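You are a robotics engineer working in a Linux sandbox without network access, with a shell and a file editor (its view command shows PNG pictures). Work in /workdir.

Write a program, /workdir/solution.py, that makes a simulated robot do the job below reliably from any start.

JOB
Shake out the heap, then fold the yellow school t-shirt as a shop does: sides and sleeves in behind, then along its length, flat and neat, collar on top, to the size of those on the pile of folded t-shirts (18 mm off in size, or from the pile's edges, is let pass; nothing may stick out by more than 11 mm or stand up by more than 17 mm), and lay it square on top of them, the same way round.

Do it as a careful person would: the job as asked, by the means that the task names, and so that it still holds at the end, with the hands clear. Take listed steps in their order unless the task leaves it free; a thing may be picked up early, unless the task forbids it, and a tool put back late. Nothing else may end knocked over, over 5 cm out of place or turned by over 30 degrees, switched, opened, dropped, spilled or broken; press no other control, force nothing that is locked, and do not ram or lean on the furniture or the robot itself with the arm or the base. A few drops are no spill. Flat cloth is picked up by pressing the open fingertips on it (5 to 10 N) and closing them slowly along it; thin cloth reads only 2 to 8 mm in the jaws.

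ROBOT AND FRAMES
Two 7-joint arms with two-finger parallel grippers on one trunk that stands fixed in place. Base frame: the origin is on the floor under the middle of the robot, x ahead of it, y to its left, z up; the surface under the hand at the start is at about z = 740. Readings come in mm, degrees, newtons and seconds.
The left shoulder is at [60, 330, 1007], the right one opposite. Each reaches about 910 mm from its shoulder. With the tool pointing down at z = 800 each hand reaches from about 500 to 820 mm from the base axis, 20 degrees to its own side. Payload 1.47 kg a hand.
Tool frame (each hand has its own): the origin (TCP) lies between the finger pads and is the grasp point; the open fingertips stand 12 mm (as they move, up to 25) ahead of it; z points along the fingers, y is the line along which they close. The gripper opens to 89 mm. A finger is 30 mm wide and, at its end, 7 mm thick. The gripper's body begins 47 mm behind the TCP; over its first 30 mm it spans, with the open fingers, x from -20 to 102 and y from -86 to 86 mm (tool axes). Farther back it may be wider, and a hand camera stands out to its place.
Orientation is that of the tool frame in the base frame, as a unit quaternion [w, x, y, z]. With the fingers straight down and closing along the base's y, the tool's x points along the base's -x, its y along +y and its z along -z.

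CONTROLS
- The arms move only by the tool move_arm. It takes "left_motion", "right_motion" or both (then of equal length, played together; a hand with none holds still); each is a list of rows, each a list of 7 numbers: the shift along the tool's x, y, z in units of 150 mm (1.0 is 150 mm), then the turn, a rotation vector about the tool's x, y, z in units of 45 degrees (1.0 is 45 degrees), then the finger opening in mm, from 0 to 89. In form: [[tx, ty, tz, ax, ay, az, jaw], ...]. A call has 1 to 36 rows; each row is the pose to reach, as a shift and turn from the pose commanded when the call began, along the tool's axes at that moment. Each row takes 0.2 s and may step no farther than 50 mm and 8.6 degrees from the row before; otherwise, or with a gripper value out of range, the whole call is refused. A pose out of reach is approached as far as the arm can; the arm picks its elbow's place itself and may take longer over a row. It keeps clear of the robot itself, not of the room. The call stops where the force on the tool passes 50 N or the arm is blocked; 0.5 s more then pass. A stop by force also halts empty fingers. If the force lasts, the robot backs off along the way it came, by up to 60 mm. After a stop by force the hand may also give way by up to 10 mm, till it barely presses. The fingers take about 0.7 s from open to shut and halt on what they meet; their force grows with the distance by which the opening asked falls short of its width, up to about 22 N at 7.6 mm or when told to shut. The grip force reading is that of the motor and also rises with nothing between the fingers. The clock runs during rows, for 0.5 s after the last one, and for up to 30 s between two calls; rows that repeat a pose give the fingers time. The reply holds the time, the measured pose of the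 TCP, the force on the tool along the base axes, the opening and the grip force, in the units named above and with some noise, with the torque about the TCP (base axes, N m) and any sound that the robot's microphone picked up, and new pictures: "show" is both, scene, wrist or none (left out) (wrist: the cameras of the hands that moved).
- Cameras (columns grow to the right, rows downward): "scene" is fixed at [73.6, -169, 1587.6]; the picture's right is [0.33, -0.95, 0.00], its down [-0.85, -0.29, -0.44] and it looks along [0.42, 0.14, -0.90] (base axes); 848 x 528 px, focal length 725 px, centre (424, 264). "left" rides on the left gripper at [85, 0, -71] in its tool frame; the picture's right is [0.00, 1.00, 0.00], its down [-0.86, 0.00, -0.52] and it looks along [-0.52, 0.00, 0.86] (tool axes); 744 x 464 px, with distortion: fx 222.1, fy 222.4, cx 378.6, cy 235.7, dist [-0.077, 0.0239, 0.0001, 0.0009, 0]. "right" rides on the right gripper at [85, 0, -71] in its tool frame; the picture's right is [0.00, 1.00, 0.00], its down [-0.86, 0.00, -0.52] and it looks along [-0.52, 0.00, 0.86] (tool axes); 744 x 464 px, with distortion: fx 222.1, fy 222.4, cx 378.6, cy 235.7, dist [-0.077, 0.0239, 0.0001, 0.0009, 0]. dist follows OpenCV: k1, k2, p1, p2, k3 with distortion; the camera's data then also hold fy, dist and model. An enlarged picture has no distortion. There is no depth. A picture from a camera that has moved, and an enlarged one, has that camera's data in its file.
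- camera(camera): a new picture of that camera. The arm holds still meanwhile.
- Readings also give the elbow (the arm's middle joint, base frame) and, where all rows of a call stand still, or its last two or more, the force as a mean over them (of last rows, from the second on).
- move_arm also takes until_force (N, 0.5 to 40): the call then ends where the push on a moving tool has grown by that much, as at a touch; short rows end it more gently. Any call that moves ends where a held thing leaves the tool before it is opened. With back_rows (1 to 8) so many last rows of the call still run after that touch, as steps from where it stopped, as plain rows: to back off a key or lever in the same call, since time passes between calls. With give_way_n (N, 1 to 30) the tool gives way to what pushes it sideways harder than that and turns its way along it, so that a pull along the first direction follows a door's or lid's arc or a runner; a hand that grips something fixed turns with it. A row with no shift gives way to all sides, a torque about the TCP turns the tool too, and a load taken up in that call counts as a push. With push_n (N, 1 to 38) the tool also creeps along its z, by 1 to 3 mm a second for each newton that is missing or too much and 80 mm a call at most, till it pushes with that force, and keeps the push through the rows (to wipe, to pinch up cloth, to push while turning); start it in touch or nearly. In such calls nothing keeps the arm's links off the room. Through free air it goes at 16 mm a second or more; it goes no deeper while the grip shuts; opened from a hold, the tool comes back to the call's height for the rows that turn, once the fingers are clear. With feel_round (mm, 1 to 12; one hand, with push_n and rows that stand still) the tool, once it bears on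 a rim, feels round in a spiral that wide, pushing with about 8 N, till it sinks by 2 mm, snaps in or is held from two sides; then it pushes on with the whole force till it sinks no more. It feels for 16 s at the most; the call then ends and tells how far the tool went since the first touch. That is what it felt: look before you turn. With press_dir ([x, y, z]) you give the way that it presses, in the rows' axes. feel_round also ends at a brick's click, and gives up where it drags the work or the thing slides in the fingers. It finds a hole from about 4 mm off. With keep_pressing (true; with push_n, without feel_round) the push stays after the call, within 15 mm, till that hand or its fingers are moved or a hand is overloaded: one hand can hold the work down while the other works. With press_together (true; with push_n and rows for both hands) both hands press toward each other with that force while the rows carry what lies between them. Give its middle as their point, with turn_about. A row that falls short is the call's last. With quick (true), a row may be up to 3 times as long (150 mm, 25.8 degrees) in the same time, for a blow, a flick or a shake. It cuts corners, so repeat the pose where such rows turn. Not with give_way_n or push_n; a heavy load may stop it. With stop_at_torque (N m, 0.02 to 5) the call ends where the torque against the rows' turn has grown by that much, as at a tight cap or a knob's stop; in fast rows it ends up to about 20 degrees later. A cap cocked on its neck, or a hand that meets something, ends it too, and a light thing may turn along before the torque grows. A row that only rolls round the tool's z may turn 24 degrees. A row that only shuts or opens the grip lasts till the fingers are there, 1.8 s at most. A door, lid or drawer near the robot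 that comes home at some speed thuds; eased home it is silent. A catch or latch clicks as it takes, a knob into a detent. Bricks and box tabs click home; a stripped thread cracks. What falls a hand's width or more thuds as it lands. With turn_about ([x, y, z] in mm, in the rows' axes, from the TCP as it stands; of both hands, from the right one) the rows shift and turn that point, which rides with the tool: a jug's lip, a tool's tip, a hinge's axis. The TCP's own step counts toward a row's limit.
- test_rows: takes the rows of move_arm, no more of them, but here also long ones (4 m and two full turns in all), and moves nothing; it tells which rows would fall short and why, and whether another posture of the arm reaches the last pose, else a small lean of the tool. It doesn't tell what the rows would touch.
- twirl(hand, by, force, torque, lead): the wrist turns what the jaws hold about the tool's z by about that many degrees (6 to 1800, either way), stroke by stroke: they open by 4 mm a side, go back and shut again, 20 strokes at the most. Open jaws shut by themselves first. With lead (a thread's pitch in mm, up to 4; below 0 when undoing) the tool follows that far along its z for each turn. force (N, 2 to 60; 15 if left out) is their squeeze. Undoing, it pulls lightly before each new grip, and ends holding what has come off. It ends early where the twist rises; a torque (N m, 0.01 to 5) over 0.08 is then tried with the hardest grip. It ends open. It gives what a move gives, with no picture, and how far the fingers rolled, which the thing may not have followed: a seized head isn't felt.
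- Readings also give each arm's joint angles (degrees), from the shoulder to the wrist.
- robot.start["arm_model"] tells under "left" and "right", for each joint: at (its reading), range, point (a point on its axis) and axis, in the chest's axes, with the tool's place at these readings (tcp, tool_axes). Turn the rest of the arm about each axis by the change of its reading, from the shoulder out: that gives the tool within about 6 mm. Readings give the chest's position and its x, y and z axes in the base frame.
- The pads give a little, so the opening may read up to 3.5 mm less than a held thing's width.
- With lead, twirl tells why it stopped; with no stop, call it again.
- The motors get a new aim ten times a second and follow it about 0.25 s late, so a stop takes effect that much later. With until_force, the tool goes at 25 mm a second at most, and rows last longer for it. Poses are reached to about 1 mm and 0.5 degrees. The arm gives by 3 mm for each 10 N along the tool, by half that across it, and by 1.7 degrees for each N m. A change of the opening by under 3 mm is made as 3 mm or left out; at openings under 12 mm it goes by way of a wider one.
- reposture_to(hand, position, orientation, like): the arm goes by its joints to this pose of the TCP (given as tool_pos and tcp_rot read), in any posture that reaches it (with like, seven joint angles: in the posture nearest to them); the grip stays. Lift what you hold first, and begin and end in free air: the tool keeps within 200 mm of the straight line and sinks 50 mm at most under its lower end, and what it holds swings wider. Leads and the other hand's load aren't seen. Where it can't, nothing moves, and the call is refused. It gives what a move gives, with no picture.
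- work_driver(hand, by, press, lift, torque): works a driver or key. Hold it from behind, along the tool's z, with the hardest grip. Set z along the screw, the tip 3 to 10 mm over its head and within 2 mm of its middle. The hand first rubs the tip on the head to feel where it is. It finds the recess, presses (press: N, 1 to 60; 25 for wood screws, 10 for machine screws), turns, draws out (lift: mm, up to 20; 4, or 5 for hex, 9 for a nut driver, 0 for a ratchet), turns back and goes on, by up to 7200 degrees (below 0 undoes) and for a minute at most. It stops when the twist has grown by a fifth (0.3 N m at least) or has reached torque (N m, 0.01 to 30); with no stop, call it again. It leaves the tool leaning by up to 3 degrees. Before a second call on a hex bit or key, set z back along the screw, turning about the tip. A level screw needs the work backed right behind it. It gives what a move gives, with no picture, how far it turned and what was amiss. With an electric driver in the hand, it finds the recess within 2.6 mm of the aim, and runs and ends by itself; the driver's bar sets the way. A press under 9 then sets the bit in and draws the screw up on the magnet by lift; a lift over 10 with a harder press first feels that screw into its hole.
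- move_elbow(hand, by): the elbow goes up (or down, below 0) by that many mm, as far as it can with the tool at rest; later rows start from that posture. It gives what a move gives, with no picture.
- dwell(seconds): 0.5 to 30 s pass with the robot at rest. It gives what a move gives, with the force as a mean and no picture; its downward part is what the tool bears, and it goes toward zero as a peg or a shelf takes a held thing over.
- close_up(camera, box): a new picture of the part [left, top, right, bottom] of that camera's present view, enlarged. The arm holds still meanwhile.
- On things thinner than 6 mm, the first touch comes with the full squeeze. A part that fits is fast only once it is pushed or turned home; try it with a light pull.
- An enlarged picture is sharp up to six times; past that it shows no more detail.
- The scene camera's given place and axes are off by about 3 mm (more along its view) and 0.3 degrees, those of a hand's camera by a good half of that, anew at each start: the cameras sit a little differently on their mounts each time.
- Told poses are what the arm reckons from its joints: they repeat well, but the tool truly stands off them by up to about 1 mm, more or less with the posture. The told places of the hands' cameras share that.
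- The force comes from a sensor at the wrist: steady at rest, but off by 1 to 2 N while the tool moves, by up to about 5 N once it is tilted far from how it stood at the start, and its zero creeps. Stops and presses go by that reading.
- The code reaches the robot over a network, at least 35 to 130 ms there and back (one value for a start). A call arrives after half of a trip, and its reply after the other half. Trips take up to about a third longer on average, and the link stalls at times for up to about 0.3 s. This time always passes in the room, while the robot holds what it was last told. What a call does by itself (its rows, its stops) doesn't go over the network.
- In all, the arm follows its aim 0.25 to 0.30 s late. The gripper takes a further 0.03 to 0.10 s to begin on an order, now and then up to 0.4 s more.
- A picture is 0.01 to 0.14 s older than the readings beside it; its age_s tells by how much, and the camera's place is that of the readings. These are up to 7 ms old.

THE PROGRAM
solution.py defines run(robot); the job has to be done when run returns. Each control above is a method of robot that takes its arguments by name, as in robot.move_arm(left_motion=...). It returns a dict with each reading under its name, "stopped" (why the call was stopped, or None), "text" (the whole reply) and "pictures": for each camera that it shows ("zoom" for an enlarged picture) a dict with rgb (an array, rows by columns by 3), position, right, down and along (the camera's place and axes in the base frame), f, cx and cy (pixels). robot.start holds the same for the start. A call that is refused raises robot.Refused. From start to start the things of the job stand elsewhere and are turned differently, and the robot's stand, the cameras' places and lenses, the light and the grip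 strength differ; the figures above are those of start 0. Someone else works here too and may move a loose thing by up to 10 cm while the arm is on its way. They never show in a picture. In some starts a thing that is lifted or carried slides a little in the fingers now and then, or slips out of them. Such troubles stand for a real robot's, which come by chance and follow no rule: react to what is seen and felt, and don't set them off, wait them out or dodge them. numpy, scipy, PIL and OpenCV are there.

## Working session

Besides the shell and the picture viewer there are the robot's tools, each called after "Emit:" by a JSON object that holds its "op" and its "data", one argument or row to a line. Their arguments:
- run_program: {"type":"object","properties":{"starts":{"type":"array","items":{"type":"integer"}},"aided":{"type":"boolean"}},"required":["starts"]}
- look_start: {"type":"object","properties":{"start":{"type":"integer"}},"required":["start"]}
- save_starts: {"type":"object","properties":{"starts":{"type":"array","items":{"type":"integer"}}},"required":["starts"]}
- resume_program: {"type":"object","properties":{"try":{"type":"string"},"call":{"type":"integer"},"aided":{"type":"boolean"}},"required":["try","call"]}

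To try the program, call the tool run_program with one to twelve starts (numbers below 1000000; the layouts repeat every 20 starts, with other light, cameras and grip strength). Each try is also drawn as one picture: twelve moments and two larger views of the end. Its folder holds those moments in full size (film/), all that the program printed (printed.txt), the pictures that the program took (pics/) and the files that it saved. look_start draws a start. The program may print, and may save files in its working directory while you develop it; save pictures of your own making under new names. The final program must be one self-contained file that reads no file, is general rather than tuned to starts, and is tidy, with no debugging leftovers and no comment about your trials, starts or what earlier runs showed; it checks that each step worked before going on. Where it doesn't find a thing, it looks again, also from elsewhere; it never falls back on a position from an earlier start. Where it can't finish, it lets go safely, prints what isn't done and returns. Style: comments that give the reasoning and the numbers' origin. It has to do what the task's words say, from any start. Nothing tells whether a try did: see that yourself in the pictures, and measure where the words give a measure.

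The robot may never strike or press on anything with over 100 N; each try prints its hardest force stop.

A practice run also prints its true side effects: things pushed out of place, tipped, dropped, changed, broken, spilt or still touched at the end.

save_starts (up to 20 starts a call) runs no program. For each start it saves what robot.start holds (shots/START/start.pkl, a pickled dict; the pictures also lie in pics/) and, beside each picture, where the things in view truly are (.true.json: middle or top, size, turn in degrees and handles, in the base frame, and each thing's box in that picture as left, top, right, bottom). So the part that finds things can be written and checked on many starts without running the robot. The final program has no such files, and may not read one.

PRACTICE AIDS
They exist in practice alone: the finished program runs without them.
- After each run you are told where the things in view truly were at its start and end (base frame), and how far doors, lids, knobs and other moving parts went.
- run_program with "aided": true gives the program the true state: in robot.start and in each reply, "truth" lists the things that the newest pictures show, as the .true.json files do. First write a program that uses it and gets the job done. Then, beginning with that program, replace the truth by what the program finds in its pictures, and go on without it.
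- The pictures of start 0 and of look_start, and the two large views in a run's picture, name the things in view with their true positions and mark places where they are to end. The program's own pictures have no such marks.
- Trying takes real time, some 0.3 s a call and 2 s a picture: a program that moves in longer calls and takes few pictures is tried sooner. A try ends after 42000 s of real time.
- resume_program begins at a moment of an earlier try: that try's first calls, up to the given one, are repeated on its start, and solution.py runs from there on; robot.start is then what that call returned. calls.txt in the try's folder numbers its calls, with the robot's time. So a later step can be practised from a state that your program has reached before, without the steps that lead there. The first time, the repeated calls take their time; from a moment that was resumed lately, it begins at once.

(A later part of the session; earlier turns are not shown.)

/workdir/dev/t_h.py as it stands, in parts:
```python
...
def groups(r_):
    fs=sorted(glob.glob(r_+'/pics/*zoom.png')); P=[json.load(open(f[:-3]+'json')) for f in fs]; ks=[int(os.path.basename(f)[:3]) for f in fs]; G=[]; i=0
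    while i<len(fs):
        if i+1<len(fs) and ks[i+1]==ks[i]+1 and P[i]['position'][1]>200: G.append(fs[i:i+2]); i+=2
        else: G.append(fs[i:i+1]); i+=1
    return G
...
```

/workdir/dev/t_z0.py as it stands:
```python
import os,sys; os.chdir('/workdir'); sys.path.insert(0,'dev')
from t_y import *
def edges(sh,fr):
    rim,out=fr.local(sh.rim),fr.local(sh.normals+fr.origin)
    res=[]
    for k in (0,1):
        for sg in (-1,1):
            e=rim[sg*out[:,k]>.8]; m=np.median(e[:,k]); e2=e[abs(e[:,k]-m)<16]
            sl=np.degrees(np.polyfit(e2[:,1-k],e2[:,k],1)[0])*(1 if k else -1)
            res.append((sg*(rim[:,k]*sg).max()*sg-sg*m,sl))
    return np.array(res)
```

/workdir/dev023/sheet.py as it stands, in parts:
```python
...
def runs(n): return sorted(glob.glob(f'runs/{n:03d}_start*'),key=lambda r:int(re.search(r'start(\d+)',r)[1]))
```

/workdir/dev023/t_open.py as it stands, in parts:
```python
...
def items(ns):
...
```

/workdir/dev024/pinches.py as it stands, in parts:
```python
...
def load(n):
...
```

```bash
cd /workdir; cat dev/p2_sight.py; sed -n 308,330p dev/p3_moves.py
```

```text
# -------------------------------------------------------------------- seeing
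# Pictures are laid onto a level map of the table with cells of 2 mm.

CELL = 2.
MAP_CORNER = np.array([960., 520.])
MAP = MAP_CORNER - CELL * np.moveaxis(np.indices((430, 660)), 0, -1)
ON_TABLE = np.all((MAP > TABLE_LOW - 20) & (MAP < TABLE_HIGH + 20), axis=-1)


def project(picture, points):
    """Pixels of points in an enlarged picture, which has no distortion."""
    rays = np.asarray(points, float) - picture["position"]
    depth = np.maximum(rays @ picture["along"], 1e-3)
    return (picture["cx"] + picture["f"] * (rays @ picture["right"]) / depth,
            picture["cy"] + picture["f"] * (rays @ picture["down"]) / depth)


def sample(picture, image, z, places=MAP):
    """The image's values at places on the level z; 0 where they are not seen."""
    u, v = project(picture, np.dstack([places, np.full(places.shape[:2], z)]))
    return cv2.remap(image.astype("f4"), u.clip(-9, 9999).astype("f4"),
                     v.clip(-9, 9999).astype("f4"), cv2.INTER_LINEAR)


def seen(picture, z, places=MAP):
    return sample(picture, np.ones(picture["rgb"].shape[:2]), z, places) > .99


def brightness(picture, z, places):
    """As a logarithm, so that contrasts do not depend on the light."""
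    return np.log(sample(picture, picture["rgb"].sum(2), z, places) + 20)


def yellowness(picture, z):
    """Over 0.3 on the shirt, in light or shade; under 0 on its blue badge."""
    r, g, b = np.moveaxis(picture["rgb"].astype("f4"), -1, 0)
    return sample(picture, (np.minimum(r, g) - b) / (np.maximum(r, g) + 12), z)


def tint(picture, z):
    """Colour without brightness. A colour cast only adds a constant to it."""
    logs = np.log(blurred(picture["rgb"].astype("f4"), .8) + 8)
    return sample(picture, logs[..., [2, 0]] - logs[..., [1]], z)


def blurred(image, sigma):
    return cv2.GaussianBlur(image, (0, 0), sigma)


def opened(mask, size):
    return cv2.morphologyEx(mask.astype("u1"), cv2.MORPH_OPEN, np.ones((size, size))) > 0


def area(mask):
    return mask.sum() * CELL ** 2


def filled(polygon):
    cells = np.round((MAP_CORNER - polygon)[:, ::-1] / CELL * 16).astype("i4")
    return cv2.fillPoly(np.zeros(MAP.shape[:2], "u1"), [cells], 1, shift=4) > 0


def resample(polygon, step):
    loop = np.vstack([polygon, polygon[:1]])
    run = np.r_[0, np.cumsum(norm(np.diff(loop, axis=0)))]
    return np.stack([np.interp(np.arange(0, run[-1], step), run, c) for c in loop.T], 1)


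def normals(loop, reach):
    """Outward normals of a closed line."""
    chord = np.roll(loop, -reach, 0) - np.roll(loop, reach, 0)
    out = chord[:, ::-1] * [1, -1] / (norm(chord)[:, None] + 1e-9)
    return out * np.sign(np.sum(out * (loop - loop.mean(0))))


class Blob:
    """The biggest patch of a mask: its cells, its rim and the rim's normals."""

    def __init__(self, mask):
        if area(opened(mask, 5)) < 5000:  # a fifth of what a heap covers
            raise Setback("nothing of that colour is in sight")
        loops, _ = cv2.findContours(mask.astype("u1"), cv2.RETR_EXTERNAL, cv2.CHAIN_APPROX_NONE)
        rim = resample(MAP_CORNER - CELL * max(loops, key=cv2.contourArea)[:, 0, ::-1], 3.)
        self.normals = normals(rim, 3)
        self.rim = rim + self.normals * CELL / 2
        self.mask = filled(self.rim)
        self.cells = MAP[self.mask]
        self.centre = self.cells.mean(0)
        # Rim points match by place and direction: a right angle counts as 35 mm.
        self.tree = cKDTree(np.hstack([self.rim, 25 * self.normals]))

    def match(self, points, directions):
        return self.tree.query(np.hstack([points, 25 * directions]))

    def rim_near(self, point, direction):
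        return self.rim[self.match(point, direction)[1]]

    def tip(self, scores):
        """The cell with the best score, and the way from it into the cloth."""
        tip = self.cells[np.argmax(scores)]
        return tip, unit(self.cells[norm(self.cells - tip) < 45].mean(0) - tip)


class Shirt(Blob):
    """The yellow cloth. Raised parts are smeared away from each camera, so only
    that counts on which all cameras that see the place agree."""

    def __init__(self, pictures, z=TABLE + 3):
        self.pictures, self.z = pictures, z
        views = [(yellowness(p, z), seen(p, z)) for p in pictures]
        self.colour = np.min([np.where(known, y, 9) for y, known in views], axis=0)
        super().__init__((self.colour > .3) & (self.colour < 9) & ON_TABLE)

    def face_up(self, collar):
        """The front shows a deep neckline and, 190 mm below the collar, a badge
        of some 3000 square mm."""
        badge = (self.colour < 0) & (norm(collar.local(MAP) - [190, 0]) < 35)
        neck = max(neckline(p, collar, self.z + 2) for p in self.pictures)
        log('FACE badge', area(badge), 'neck', round(neck, 3))  #D
        return area(badge) > 600 or neck > .02


def neckline(picture, collar, z):
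    """Contrast of the front neckband's seam, a dark arc 54 to 86 mm below the
    collar's tips: about 0.03 to 0.045 where it shows and 0.01 on plain cloth."""
    places = collar.place(np.moveaxis(np.indices((90, 151)), 0, -1) + [20, -75])
    if not seen(picture, z, places).all():
        return 0.
    logs = brightness(picture, z, places)
    dark = (blurred(logs, 5) - blurred(logs, 1.5)).clip(-.05, .05)
    across, best = np.arange(-44, 45), 0.
    for depth, sag, aside in itertools.product(range(54, 88, 2), (22, 28, 34), range(-14, 15, 2)):
        down = np.round(depth - 20 - sag * (across / 44) ** 2).astype(int)
        arc = dark[down, across + aside + 75]
        best = max(best, min(arc[:45].mean(), arc[44:].mean()))
    return float(best)


# Half the outline of the flat shirt, as measured in the hand cameras:
# (down from the collar's tips, out from the middle line).
HALF = np.array([(12, 0), (9, 35), (0, 59), (11, 70), (43, 150), (76, 215), (113, 267),
                 (203, 216), (200, 178), (487, 177), (488, 0)], float)
LENGTH = 488.
OUTLINE = np.vstack([HALF, HALF[-2:0:-1] * [1, -1]])
EDGE = resample(OUTLINE, 6.)
EDGE_NORMALS = normals(EDGE, 1)
DOWN = EDGE[:, 0]
PARTS = {"top": DOWN < 75, "body": (DOWN < 36) | ((DOWN > 240) & (DOWN < 450))}


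class Fit(Frame):
    """One part of the outline drawn onto the cloth's rim, by least squares from
    a first guess. The origin is at the collar, the axis points to the hem."""

    def __init__(self, shirt, guess, part):
        super().__init__(guess.origin, guess.angle)
        own = PARTS[part]
        for reach in (36, 31, 24, 18, 15, 13, 13):
            points = self.place(EDGE[own])
            miss, index = shirt.match(points, self.turned(EDGE_NORMALS[own]))
            points, index = points[miss < reach], index[miss < reach]
            if len(points) < 10:
                break
            pivot, out = points.mean(0), shirt.normals[index]
            lever = np.sum((points - pivot) * out[:, ::-1] * [1, -1], axis=1)
            terms = np.c_[out, lever / 150]
            gaps = np.sum((shirt.rim[index] - points) * out, axis=1)
            x, y, turn = np.linalg.solve(terms.T @ terms + .5 * np.eye(3), terms.T @ gaps)
            step = Frame(pivot + [x, y], np.degrees(turn / 150))
            self.origin, self.angle = step.place(self.origin - pivot), self.angle + step.angle
        miss = shirt.match(self.place(EDGE), self.turned(EDGE_NORMALS))[0]
        close = np.exp(-(miss / 13) ** 2)
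        self.outside = area(shirt.mask & ~filled(self.place(OUTLINE)))
        # The part counts most; the rest of the rim and stray cloth break ties.
        self.score = 1000 * close[own].mean() + 1.8 * close.sum() - self.outside / 50
        # The share of the part that is in sight, on the worse of its two sides.
        self.shown = min(np.mean(miss[own & (k * EDGE[:, 1] >= 0)] < 14) for k in (1, -1))


def guesses(shirt, own, count):
    """Pairs of outline and rim points that face the same way vote for a place."""
    rim, out, found = shirt.rim[::3], shirt.normals[::3], []
    for angle in range(0, 360, 4):
        frame = Frame((0, 0), angle)
        i, j = np.nonzero(frame.turned(EDGE_NORMALS[own][::2]) @ out.T > .97)
        bins = (rim[j] - frame.turned(EDGE[own][::2])[i] + 1200) // 8
        votes = np.zeros((350, 350), "f4")
        np.add.at(votes, tuple(bins.astype(int).clip(0, 349).T), 1)
        votes = cv2.GaussianBlur(votes, (5, 5), .9)
        for _ in range(3):
            peak = np.unravel_index(np.argmax(votes), votes.shape)
            found.append((votes[peak], Frame(np.array(peak) * 8 - 1196, angle)))
            cv2.circle(votes, (int(peak[1]), int(peak[0])), 3, 0, -1)
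    return [frame for _, frame in sorted(found, key=lambda f: -f[0])[:count]]


def fit_parts(shirt):
    whole = guesses(shirt, DOWN >= 0, 20)
    return {part: max((Fit(shirt, guess, part) for guess in whole + guesses(shirt, own, 20)),
                      key=lambda fit: fit.score)
            for part, own in PARTS.items()}


class Edge(Frame):
    """A stretch of the cloth's rim, about its middle. The axis points outward."""

    def __init__(self, shirt, first, last):
        index = np.arange(first - 20, last + 21) % len(shirt.rim)
        self.line = shirt.rim[index[20:-20]]
        out = left_of(self.line[-1] - self.line[0])
        out *= np.sign(out @ shirt.normals[index[20:-20]].mean(0))
        super().__init__((self.line[0] + self.line[-1]) / 2, heading(out))
        self.width = norm(out)
        self.bow = abs(self.local(self.line)[:, 0]).max()
        # At a corner the rim turns inward: by how much, 60 mm beyond the ends?
        self.cornered = -self.local(shirt.rim[index[[0, -1]]])[:, 0].max()

    def stitching(self, picture):
        """Contrast of a dark line along the edge, 9 to 28 mm inside it: 0.04 to
        0.14 at the hem, and mostly under 0.02 at a seam or a fold."""
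        places = self.line[8:-8, None] - np.arange(4, 34)[:, None] * self.axis
        if not seen(picture, TABLE + 4, places).all():
            return 0.
        logs = brightness(picture, TABLE + 4, places)
        cuts = np.array([np.median(part, axis=0) for part in np.array_split(logs, 4)])
        return np.median((np.minimum(cuts[:, :-10], cuts[:, 10:]) - cuts[:, 5:-5]).max(1))


def find_hem(shirt):
    """A straight, stitched edge between two corners, or None. The hem is 350 mm
    wide, but less of it shows where a side lies folded in."""
    bends = cv2.approxPolyDP(shirt.rim.astype("f4"), 6, True)[:, 0]
    found = []
    for first, last in itertools.permutations({np.argmin(norm(shirt.rim - p)) for p in bends}, 2):
        steps = (last - first) % len(shirt.rim)
        if not 78 < steps < 150:  # of 3 mm
            continue
        edge = Edge(shirt, first, first + steps)
        if 235 < edge.width < 365 and edge.bow < 20 and edge.cornered > 22:
            stitching = max(edge.stitching(picture) for picture in shirt.pictures)
            # The shorter an edge is, the likelier it is to pass by chance.
            if stitching > np.interp(edge.width, [260, 320], [.065, .03]):
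                found.append((stitching + edge.width / 1500 - edge.bow / 500, edge))
    return max(found, key=lambda f: f[0])[1] if found else None


class Box(Frame):
    """The rectangle of a blob's main edges, about its middle and turned nearly
    as guessed. beyond is how far the rim stands out past each of them: past the
    rear and right edges in its first row, the front and left in its second."""

    def __init__(self, blob, guess):
        def spread(angle):
            cells = Frame((0, 0), angle).local(blob.cells[::3])
            return np.prod(np.ptp(np.percentile(cells, [1.5, 98.5], axis=0), axis=0))

        super().__init__(blob.centre, min(guess + np.arange(-24, 25), key=spread))
        for _ in range(4):
            rim, out = self.local(blob.rim), self.local(blob.normals + self.origin)
            edges = [[rim[sign * out[:, k] > .8] for k in (0, 1)] for sign in (-1, 1)]
            if min(len(edge) for pair in edges for edge in pair) < 8:
                raise Setback("the cloth is no rectangle")
            low, high = (np.array([np.median(pair[k][:, k]) for k in (0, 1)]) for pair in edges)
            # The angle is fitted to all four edges, with the ends turned to lie as sides.
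            lines = [edge[abs(edge[:, k] - at[k]) < 14] @ turn
                     for pair, at in zip(edges, (low, high))
                     for k, edge, turn in zip((0, 1), pair, ([[0, 1], [-1, 0]], np.eye(2)))]
            along, across = np.vstack([line - line.mean(0) for line in lines if len(line)]).T
            self.origin = self.place((low + high) / 2)
            self.angle += np.degrees(along @ across / max(along @ along, 1))
        self.size = high - low
        self.beyond = np.array([low - rim.min(0), rim.max(0) - high])
        self.outline = np.ptp(rim, axis=0)
        log('BOX', self.origin, wrap(self.angle), 'size', self.size, 'out lo', low - rim.min(0), 'out hi', rim.max(0) - high)  #D

    def corner(self, signs):
        return self.place(self.size / 2 * signs)


def highest_place(pictures, box, floor):
    """Where the cloth in a box stands highest, and by how much over the median of
    its top. A place lies on the level at which two views show the same grain."""
    half = (box.size / 2 - 6).astype(int)
    places = box.place(np.moveaxis(np.indices(2 * half), 0, -1) - half)

    def grain(picture, height):
        logs = brightness(picture, floor + height, places)
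        fine = blurred(logs, 1.3) - blurred(logs, 4)
        return fine / np.sqrt(blurred(fine ** 2, 3) + 1e-6)

    levels = np.arange(60)
    match = np.array([blurred(grain(pictures[0], h) * grain(pictures[1], h), 6) for h in levels])
    heights = match.argmax(0)
    # An edge along the line between the views matches on all levels: leave it out.
    rival = np.where(abs(levels[:, None, None] - heights) > 9, match, -1).max(0)
    sure = opened(match.max(0) - rival > .25, 7)
    if sure.mean() < .1:
        raise Setback("the folded shirt's height cannot be seen")
    # The highest hundredth may be false matches; a hump rises 2 mm more within it.
    peak = np.argsort(heights[sure])[int(.99 * sure.sum())]
    return places[sure][peak], heights[sure][peak] + 2 - np.median(heights[sure])


class Pile(Box):
    """The folded shirts: what on the table is neither of its colour nor yellow.
    The axis points to the collar."""

    HEIGHT = 41.  # two shirts of 21 mm
    LEVEL = TABLE + 32  # the top shirt's rounded edge shows at half its height

    def __init__(self, picture):
        zone, tints = self.free_table(picture)
        odd = Blob(opened(zone & (norm(tints) > .25), 9))
        self.colour = np.median(tints[odd.mask], axis=0)
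        blob = Blob(self.showing(picture))
        self.whole = seen(picture, self.LEVEL, (blob.rim + 10 * blob.normals)[None]).all()
        box = Box(blob, cv2.minAreaRect(blob.cells.astype("f4"))[2])
        if not 170 < box.size.min() <= box.size.max() < 290:
            raise Setback("that is not the pile")
        angle = box.angle + 90 * (box.size[1] > box.size[0])
        # The collar's tips stand 5 mm beyond the main edge of their end.
        ends = [Frame(box.origin + (box.size.max() / 2 + 5) * way(a), a + 180)
                for a in (angle, angle + 180)]
        collar = max(ends, key=lambda end: neckline(picture, end, self.LEVEL + 7))
        log('PILE neck', [round(neckline(picture, end, self.LEVEL + 7), 3) for end in ends])  #D
        super().__init__(blob, wrap(collar.angle + 180))
        # Measured against the box round a folded shirt, its main edges are 18 by 13 mm
        # small, 3 by 2 mm off the middle and 1.6 degrees askew.
        self.origin, self.outline = self.place((3, 2)), self.size + [18, 13]
        self.angle += 1.6

    def free_table(self, picture):
        """Where the table's right part is seen and not the shirt, and the tints
        there less the table's own."""
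        zone = seen(picture, self.LEVEL) & (MAP[..., 1] < WORK_Y - 200)
        zone &= np.all((MAP > TABLE_LOW + 30) & (MAP < TABLE_HIGH - 40), axis=-1)
        yellow = opened(yellowness(picture, self.LEVEL) > .3, 3)
        if area(opened(yellow, 5)) >= 5000:
            zone &= ~Blob(yellow).mask
        if not zone.any():
            raise Setback("the table is not in sight")
        tints = tint(picture, self.LEVEL)
        return zone, tints - np.median(tints[zone], axis=0)

    def showing(self, picture):
        zone, tints = self.free_table(picture)
        return opened(zone & (tints @ self.colour > .5 * self.colour @ self.colour), 2)

    def covers(self, xy, margin=0.):
        return np.all(abs(self.local(xy)) < self.size / 2 + margin, axis=-1)

    def follow(self, picture):
        """The pile may be shifted at any time. Move its rectangle as little as
        will cover what still shows of it beside the shirt."""
        grid = CELL * (np.moveaxis(np.indices((241, 241)), 0, -1) - 120)
        showing, best = self.showing(picture).astype("f4"), None
        for turn in range(-24, 25):
            frame = Frame(self.origin, self.angle + turn)
            row, column = np.moveaxis((MAP_CORNER - frame.place(grid)) / CELL, -1, 0).astype("f4")
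            covered = cv2.boxFilter(cv2.remap(showing, column, row, cv2.INTER_LINEAR), -1,
                                    tuple(int(s / CELL) // 2 * 2 + 3 for s in self.size[::-1]),
                                    normalize=False, borderType=cv2.BORDER_CONSTANT)
            # A move has to cover a new strip 60 mm long to be believed.
            gain = covered * CELL ** 2 - 60 * (norm(grid) + 2 * abs(turn))
            peak = np.unravel_index(np.argmax(gain), gain.shape)
            if best is None or gain[peak] > best[0]:
                best = gain[peak], frame.place(grid[peak]), frame.angle
        log('FOLLOW', self.local(best[1]), best[2] - self.angle, 'showing', area(showing))  #D
        self.origin, self.angle = best[1:]
            and norm(fit.place((LENGTH / 2, 0)) - [490, WORK_Y]) < 45 and not shirt.face_up(fit))


def length_of(shirt, fit):
    cells = fit.local(shirt.cells)
    return np.percentile(cells[abs(cells[:, 1]) < 120, 0], 99.8)


def fetch(arms, xy):
    """Bring the shirt back from where only the right hand reaches. It may lie on
    the pile, so the fingers first feel how high that is."""
    tag('fetch')  #D
    shirt = Shirt([look_down(arms, xy, Pile.LEVEL, 330)], Pile.LEVEL)
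    grip = Grip("right", shirt.cells[np.argmin(norm(shirt.cells - shirt.centre))], (1, 0), 56,
                tilt=0, astride=True)
    grip.yaw = OUTWARD["right"]
    arms.go(leg({"right": grip.pose(grip.jaw, 170)}, QUICK),
            leg({"right": grip.pose(grip.jaw, 75)}))
    arms.go(leg({"right": grip.pose(grip.jaw)}, 4), until_force=5)
    grip.height += arms.position("right")[2] - grip.pose(grip.jaw)[2] - 1
    log('FELT', grip.height)  #D
    arms.go(leg({"right": grip.pose(grip.jaw, 200)}, QUICK))
    arms.reposture(["right"])
```

```bash
cd /workdir; python dev/t_f.py 2>&1 | tail -14; cp view/o.png view/final024.png; python - <<'E'
import pickle,numpy as np
R=pickle.load(open('dev/sides.pkl','rb'))
for r in R:
    for h,d in r['sides'].items(): print(r['n'],r['s'],h[0],'dir %2d'%round(np.cos(np.radians(r['fit'][1]))),'flat',d['flat'].round(),'reach %.0f'%d['reach'],'hems',d['hems'].round(),'reach %.0f'%d['reach2'],'W',d['W'].round().astype(int))
E
```

```text
124 169_zoom.png out of true edges: fold,right [0.1 3. ] collar,left [ 3.8 -0.1] mid [ 2.5 -2.9] turn -2.6 main [234.1 212.4] beyond [3.7 3.9 2.2 3.1] true centroid [-9.  -2.8] neck [101.1  -1.2]
125 189_zoom.png out of true edges: fold,right [8.3 1.9] collar,left [-3.8  6.2] mid [-5.1  4.1] turn 1.4 main [241.7 206.3] beyond [2.4 9.2 4.8 6.8] true centroid [-20.2   1.2] neck [86.9 -0.1]
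126 117_zoom.png out of true edges: fold,right [-3.3  0.8] collar,left [6.5 0.6] mid [ 5.5 -1.2] turn -2.3 main [230.  210.5] beyond [6.6 2.9 6.6 3.2] true centroid [-2.4 -6.7] neck [113.1 -19.4]
127 127_zoom.png out of true edges: fold,right [1.1 8.2] collar,left [-3.8 -3.3] mid [-3.2 -7. ] turn -0.7 main [233.1 213.5] beyond [2.8 3.2 5.3 4.3] true centroid [-10.5  -2.6] neck [106.8  -8.9]
128 115_zoom.png out of true edges: fold,right [6.4 0.7] collar,left [-6.9  7.1] mid [-7.2  4.7] turn 1.6 main [237.7 212.5] beyond [3.  3.8 6.3 3.1] true centroid [-18.2   2.7] neck [100.4  16.1]
129 115_zoom.png out of true edges: fold,right [3.3 2.3] collar,left [5.9 5.4] mid [-0.4  1.9] turn 1.1 main [240.8 208.5] beyond [5.8 5.8 9.7 6.5] true centroid [-12.1   0.3] neck [104.2  10.5]
130 112_zoom.png out of true edges: fold,right [ 6.  11.7] collar,left [-1.8 -4.4] mid [-5.9 -7.7] turn -1.0 main [234.5 215.4] beyond [3.9 4.3 9.8 2.7] true centroid [-12.2  -5.4] neck [112.1 -10.8]
131 110_zoom.png out of true edges: fold,right [7.9 3. ] collar,left [-0.5 11.7] mid [-1.8  4.5] turn 2.8 main [243.1 215. ] beyond [2.6 4.5 2.2 8.3] true centroid [-17.3   7.2] neck [104.5  14.4]
132 103_zoom.png out of true edges: fold,right [-5.1 10.9] collar,left [1.5 0.8] mid [ 2.1 -4.2] turn 1.8 main [232.9 216.2] beyond [3.9 5.  3.  5.7] true centroid [-11.5  -5.5] neck [107.6  -5.3]
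133 147_zoom.png out of true edges: fold,right [15.1  1. ] collar,left [-12.8   6.3] mid [-14.5   5.7] turn 3.3 main [240.1 209. ] beyond [5.  6.1 1.9 2.6] true centroid [-27.3   5.3] neck [98.8  9. ]
135 150_zoom.png out of true edges: fold,right [1.2 7.8] collar,left [-1.4  3.5] mid [-2.9 -0.2] turn 1.7 main [233.8 217.7] beyond [5.  3.7 5.3 3.1] true centroid [-12.9  -1.9] neck [106.6  -4.6]
136 104_zoom.png out of true edges: fold,right [-1.   2.6] collar,left [11.5  0.3] mid [ 4.8 -2.5] turn -5.1 main [232.2 207.3] beyond [3.6 4.8 5.2 5.4] true centroid [-2.7  0.9] neck [115.7  -9.2]
23 100 l dir -1 flat [159. 217.] reach 262 hems [177. 217.] reach 252 W [102 100 104 106 108 108 110 106 102]
23 100 r dir -1 flat [172. 201.] reach 244 hems [177. 201.] reach 244 W [106 102  98 108 106 106 108 108 102]
23 101 l dir -1 flat [155. 171.] reach 208 hems [152. 170.] reach 207 W [ 81  86  88  91  97 100 105 108 103]
23 101 r dir -1 flat [152. 209.] reach 257 hems [169. 209.] reach 248 W [ 95 101 102 101 105 106 107 108 108]
23 102 l dir -1 flat [139. 227.] reach 269 hems [157. 225.] reach 264 W [ 98  99  99 100 101 105 108 109 108]
23 102 r dir -1 flat [151. 221.] reach 263 hems [171. 219.] reach 254 W [105 107 104 105 111 113 113 113 108]
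23 108 l dir -1 flat [161. 203.] reach 243 hems [166. 205.] reach 238 W [101 109 112 112 114 112 115 111 111]
23 108 r dir -1 flat [160. 217.] reach 257 hems [176. 213.] reach 248 W [ 95  95  94  96  98 104 107 107 107]
23 108 l dir -1 flat [155. 188.] reach 217 hems [161. 170.] reach 199 W [ 85  91  93  95  96  96  98 100  99]
23 108 r dir -1 flat [155. 180.] reach 213 hems [159. 164.] reach 201 W [ 83  83  87  93  98  98  98 100 101]
23 116 l dir -1 flat [177. 180.] reach 209 hems [182. 184.] reach 213 W [ 97 103 106 109 112 112 111 108 104]
23 116 r dir -1 flat [147. 175.] reach 215 hems [147. 175.] reach 211 W [ 90  97 101 103 108 109 109 109 106]
23 118 l dir -1 flat [153. 173.] reach 203 hems [151. 169.] reach 202 W [ 85  89  96 101 105 110 111 109 104]
23 118 r dir -1 flat [162. 223.] reach 269 hems [182. 215.] reach 256 W [ 99 103 102 102 107 108 108 111 114]
23 119 l dir -1 flat [160. 226.] reach 257 hems [180. 220.] reach 251 W [ 92  95  99  99 100 104 106 107 101]
23 119 r dir -1 flat [159. 196.] reach 241 hems [163. 198.] reach 241 W [ 96 105 109 113 116 116 114 109 105]
24 124 l dir -1 flat [151. 220.] reach 266 hems [170. 218.] reach 249 W [ 95  98 101 104 105 106 105 106 103]
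24 124 r dir -1 flat [142. 232.] reach 276 hems [164. 232.] reach 265 W [ 97 100  99 100 103 104 105 102  99]
24 125 l dir -1 flat [165. 207.] reach 244 hems [175. 209.] reach 240 W [ 90  95  98 103 104 105 107 106 100]
24 125 r dir -1 flat [150. 203.] reach 255 hems [175. 207.] reach 252 W [ 94 101  98  95 102 101 100 101 102]
24 125 l dir -1 flat [119. 205.] reach 252 hems [135. 211.] reach 249 W [ 95  97  94  94  94  95 100 103 100]
24 125 r dir -1 flat [151. 205.] reach 242 hems [177. 202.] reach 242 W [104  99  94  89  93  95  96  96  95]
24 130 l dir -1 flat [158. 218.] reach 261 hems [181. 217.] reach 250 W [91 96 97 97 97 97 96 99 96]
24 130 r dir -1 flat [158. 218.] reach 263 hems [177. 211.] reach 250 W [ 98  99 100 103 106 107 108 107 102]
24 131 l dir -1 flat [160. 222.] reach 265 hems [180. 216.] reach 247 W [ 90  94  97 100 101 101 100 100  97]
24 131 r dir -1 flat [156. 224.] reach 273 hems [178. 216.] reach 255 W [ 94  99  97  98 101 103 104 105 105]
24 132 l dir -1 flat [157. 226.] reach 269 hems [174. 216.] reach 253 W [ 82  85  89  93  95  97  95  98 100]
24 132 r dir -1 flat [156. 168.] reach 203 hems [146. 160.] reach 199 W [ 72  81  89  97 105 107 110 110 104]
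24 136 l dir -1 flat [156. 173.] reach 209 hems [145. 169.] reach 207 W [ 75  85  90  98 100 103 108 109 104]
24 136 r dir -1 flat [154. 225.] reach 272 hems [176. 218.] reach 258 W [ 87  88  93  94  97  98  99 100 100]
```

View /workdir/view/final024.png

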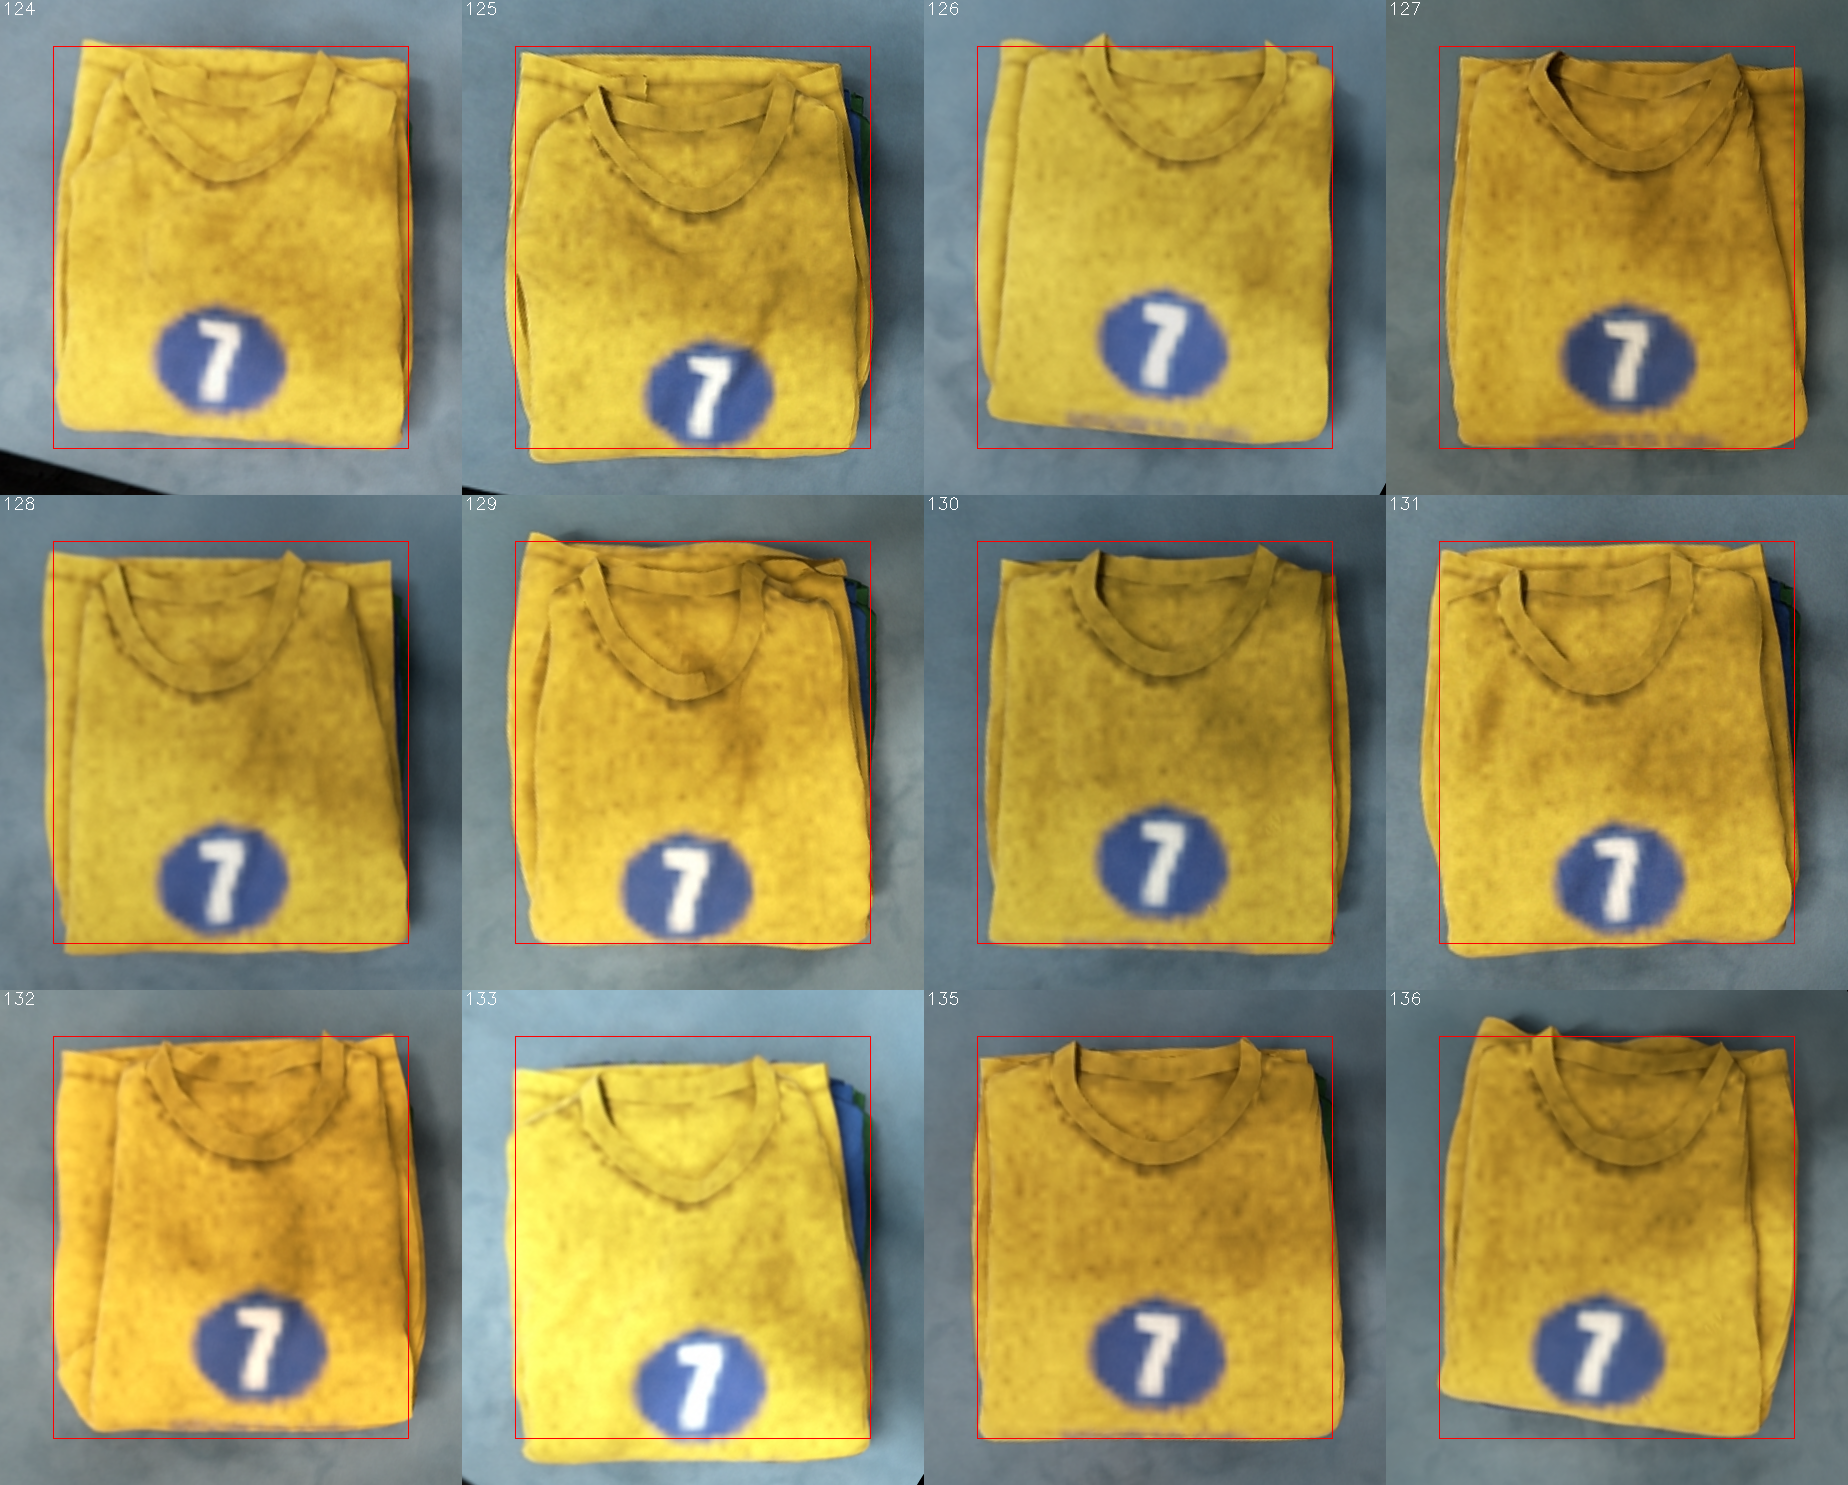

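```bash
cd /workdir
cat dev/t_z0.py; cat > dev/t_i.py <<'E'
import os,sys; os.chdir('/workdir'); sys.path.insert(0,'dev')
from t_h import *
def areas(x):
    try: return g['area'](g['Shirt']([pic(f) for f in x]).mask)
    except Exception: return -1
def scan(r_):
    G=groups(r_); return r_,G,[areas(x) for x in G]
if __name__=='__main__':
    S=Pool(4).map(scan,runs(24)+runs(23)); pickle.dump(S,open('dev/groups.pkl','wb'))
    for r_,G,A in S: print(r_[-12:],' '.join('%s%d'%('PS'[len(x)==1],a/1000) for x,a in zip(G,A)))
E
nproc; time python dev/t_i.py
```

```text
import os,sys; os.chdir('/workdir'); sys.path.insert(0,'dev')
from t_y import *
def edges(sh,fr):
    rim,out=fr.local(sh.rim),fr.local(sh.normals+fr.origin)
    res=[]
    for k in (0,1):
        for sg in (-1,1):
            e=rim[sg*out[:,k]>.8]; m=np.median(e[:,k]); e2=e[abs(e[:,k]-m)<16]
            sl=np.degrees(np.polyfit(e2[:,1-k],e2[:,k],1)[0])*(1 if k else -1)
            res.append((sg*(rim[:,k]*sg).max()*sg-sg*m,sl))
    return np.array(res)
2
024_start124 S0 P28 S45 P106 P153 S70 P96 P159 P167 P166 P168 P158 S85 P122 P178 P141 P95 S50 S0 S63 S65 S63 S65
024_start125 S0 P26 S51 P133 P172 P140 P95 S55 S0 S62 S64 P18 S61 P48 S41 P60 S62 P111 P170 P135 P88 S51 S0 S65 S61 S65 S61
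024_start126 S0 P27 S43 P75 S79 P91 P166 P179 P136 P92 S48 S0 S61 S62
024_start127 S0 P28 S54 P135 P168 P178 P168 P177 P177 P136 S101 S101 S51 S0 S64 S65
024_start128 S0 P26 S40 P118 S59 P109 P160 P173 P134 P95 S52 S0 S64 S66
024_start129 S0 P27 S59 P103 S72 P113 P171 P173 P135 P90 S51 S0 S59 S61
024_start130 S0 P26 S55 P133 P159 P173 P179 P139 P95 S51 S0 S64 S65
024_start131 S0 P26 S50 P133 P164 P165 P180 P180 P140 P94 S53 S0 S67 S68
024_start132 S0 P26 S54 P134 P165 P183 P177 P138 P90 S51 S0 S64 S66
024_start133 S0 P27 S45 P102 P154 S69 P90 P140 S45 P122 P176 P176 P136 P94 S51 S0 S63 S65
024_start135 S0 P27 S37 P98 P145 S56 P109 S56 P120 P158 P175 P176 P137 P95 S51 S0 S65 S66
024_start136 S0 P27 S52 P133 P165 P171 P176 P139 P91 S50 S0 S61 S63
023_start100 S0 P28 S41 P73 S158 S148 S42 P101 S70 P102 P146 P150 P154 P175 P141 P100 S51 S0 S66 S68 S66 S68
023_start101 S0 P26 S45 P132 P165 P167 P171 P139 P95 S52 S0 S63 S65
023_start102 S0 P28 S44 P117 P178 P146 P99 S53 S0 S65 S66
023_start103 S0 P27 S44 P111 P158 S45 P77 P118 P160 S62 P114 P180 P182 P144 P97 S55 S0 S63 S65
023_start108 S0 P26 S35 P125 P166 P176 P174 P142 P99 S54 P43 S31 P39 S53 P114 P167 P171 P131 P96 S52 P48 S20 P49 P158 P167 P131 P87 S49 S0 S61 S62 S61 S62
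023_start113 S0 P26 S38 P59 S29 P58 S52 P141 P174 S138 S138 P99 S54 S0 S67 S68 P16 S62 P24 S0 P0 S0 S0 S0 S0 P0 S0 S0 S0 S0 P0 S0 S0 S0 S0 P0 S0 S0 S0 S0
023_start114 S0 P27 S42 P111 P162 S58 P77 P160 P160 P178 P138 P101 S54 S0 S63 S64 P13 S60 P23 S57 P115 P179 P181 P144 P100 S54 S0 S60 S62
023_start115 S0 P29 S52 P110 P156 P172 P140 P96 S52 S0 S61 S62 S61 S62 P11 S59 P28 S53 P116 P180 P182 P145 S107 S104 S54 S0 S61 S62
023_start116 S0 P27 S47 P134 P171 S167 S162 P165 P134 P100 S53 S0 S60 S62 P0 S60 S60 P21 S39 P83 S64 P130 P174 P178 P141 P102 S54 P51 S31 P92 S66 P112 P175 P180 P142 P100 S53 S0 S62 S64
023_start117 S0 P28 S42 P74 S65 P145 P171 P176 P137 P98 S53 S0 S60 S62
023_start118 S0 P27 S41 P102 P159 S51 P87 S47 P78 P139 P171 P176 P141 P98 S55 S0 S68 S70
023_start119 S0 P25 S47 P131 P172 P141 P99 S54 S0 S66 S67
real	0m23.268s
user	0m35.842s
sys	0m8.235s
```

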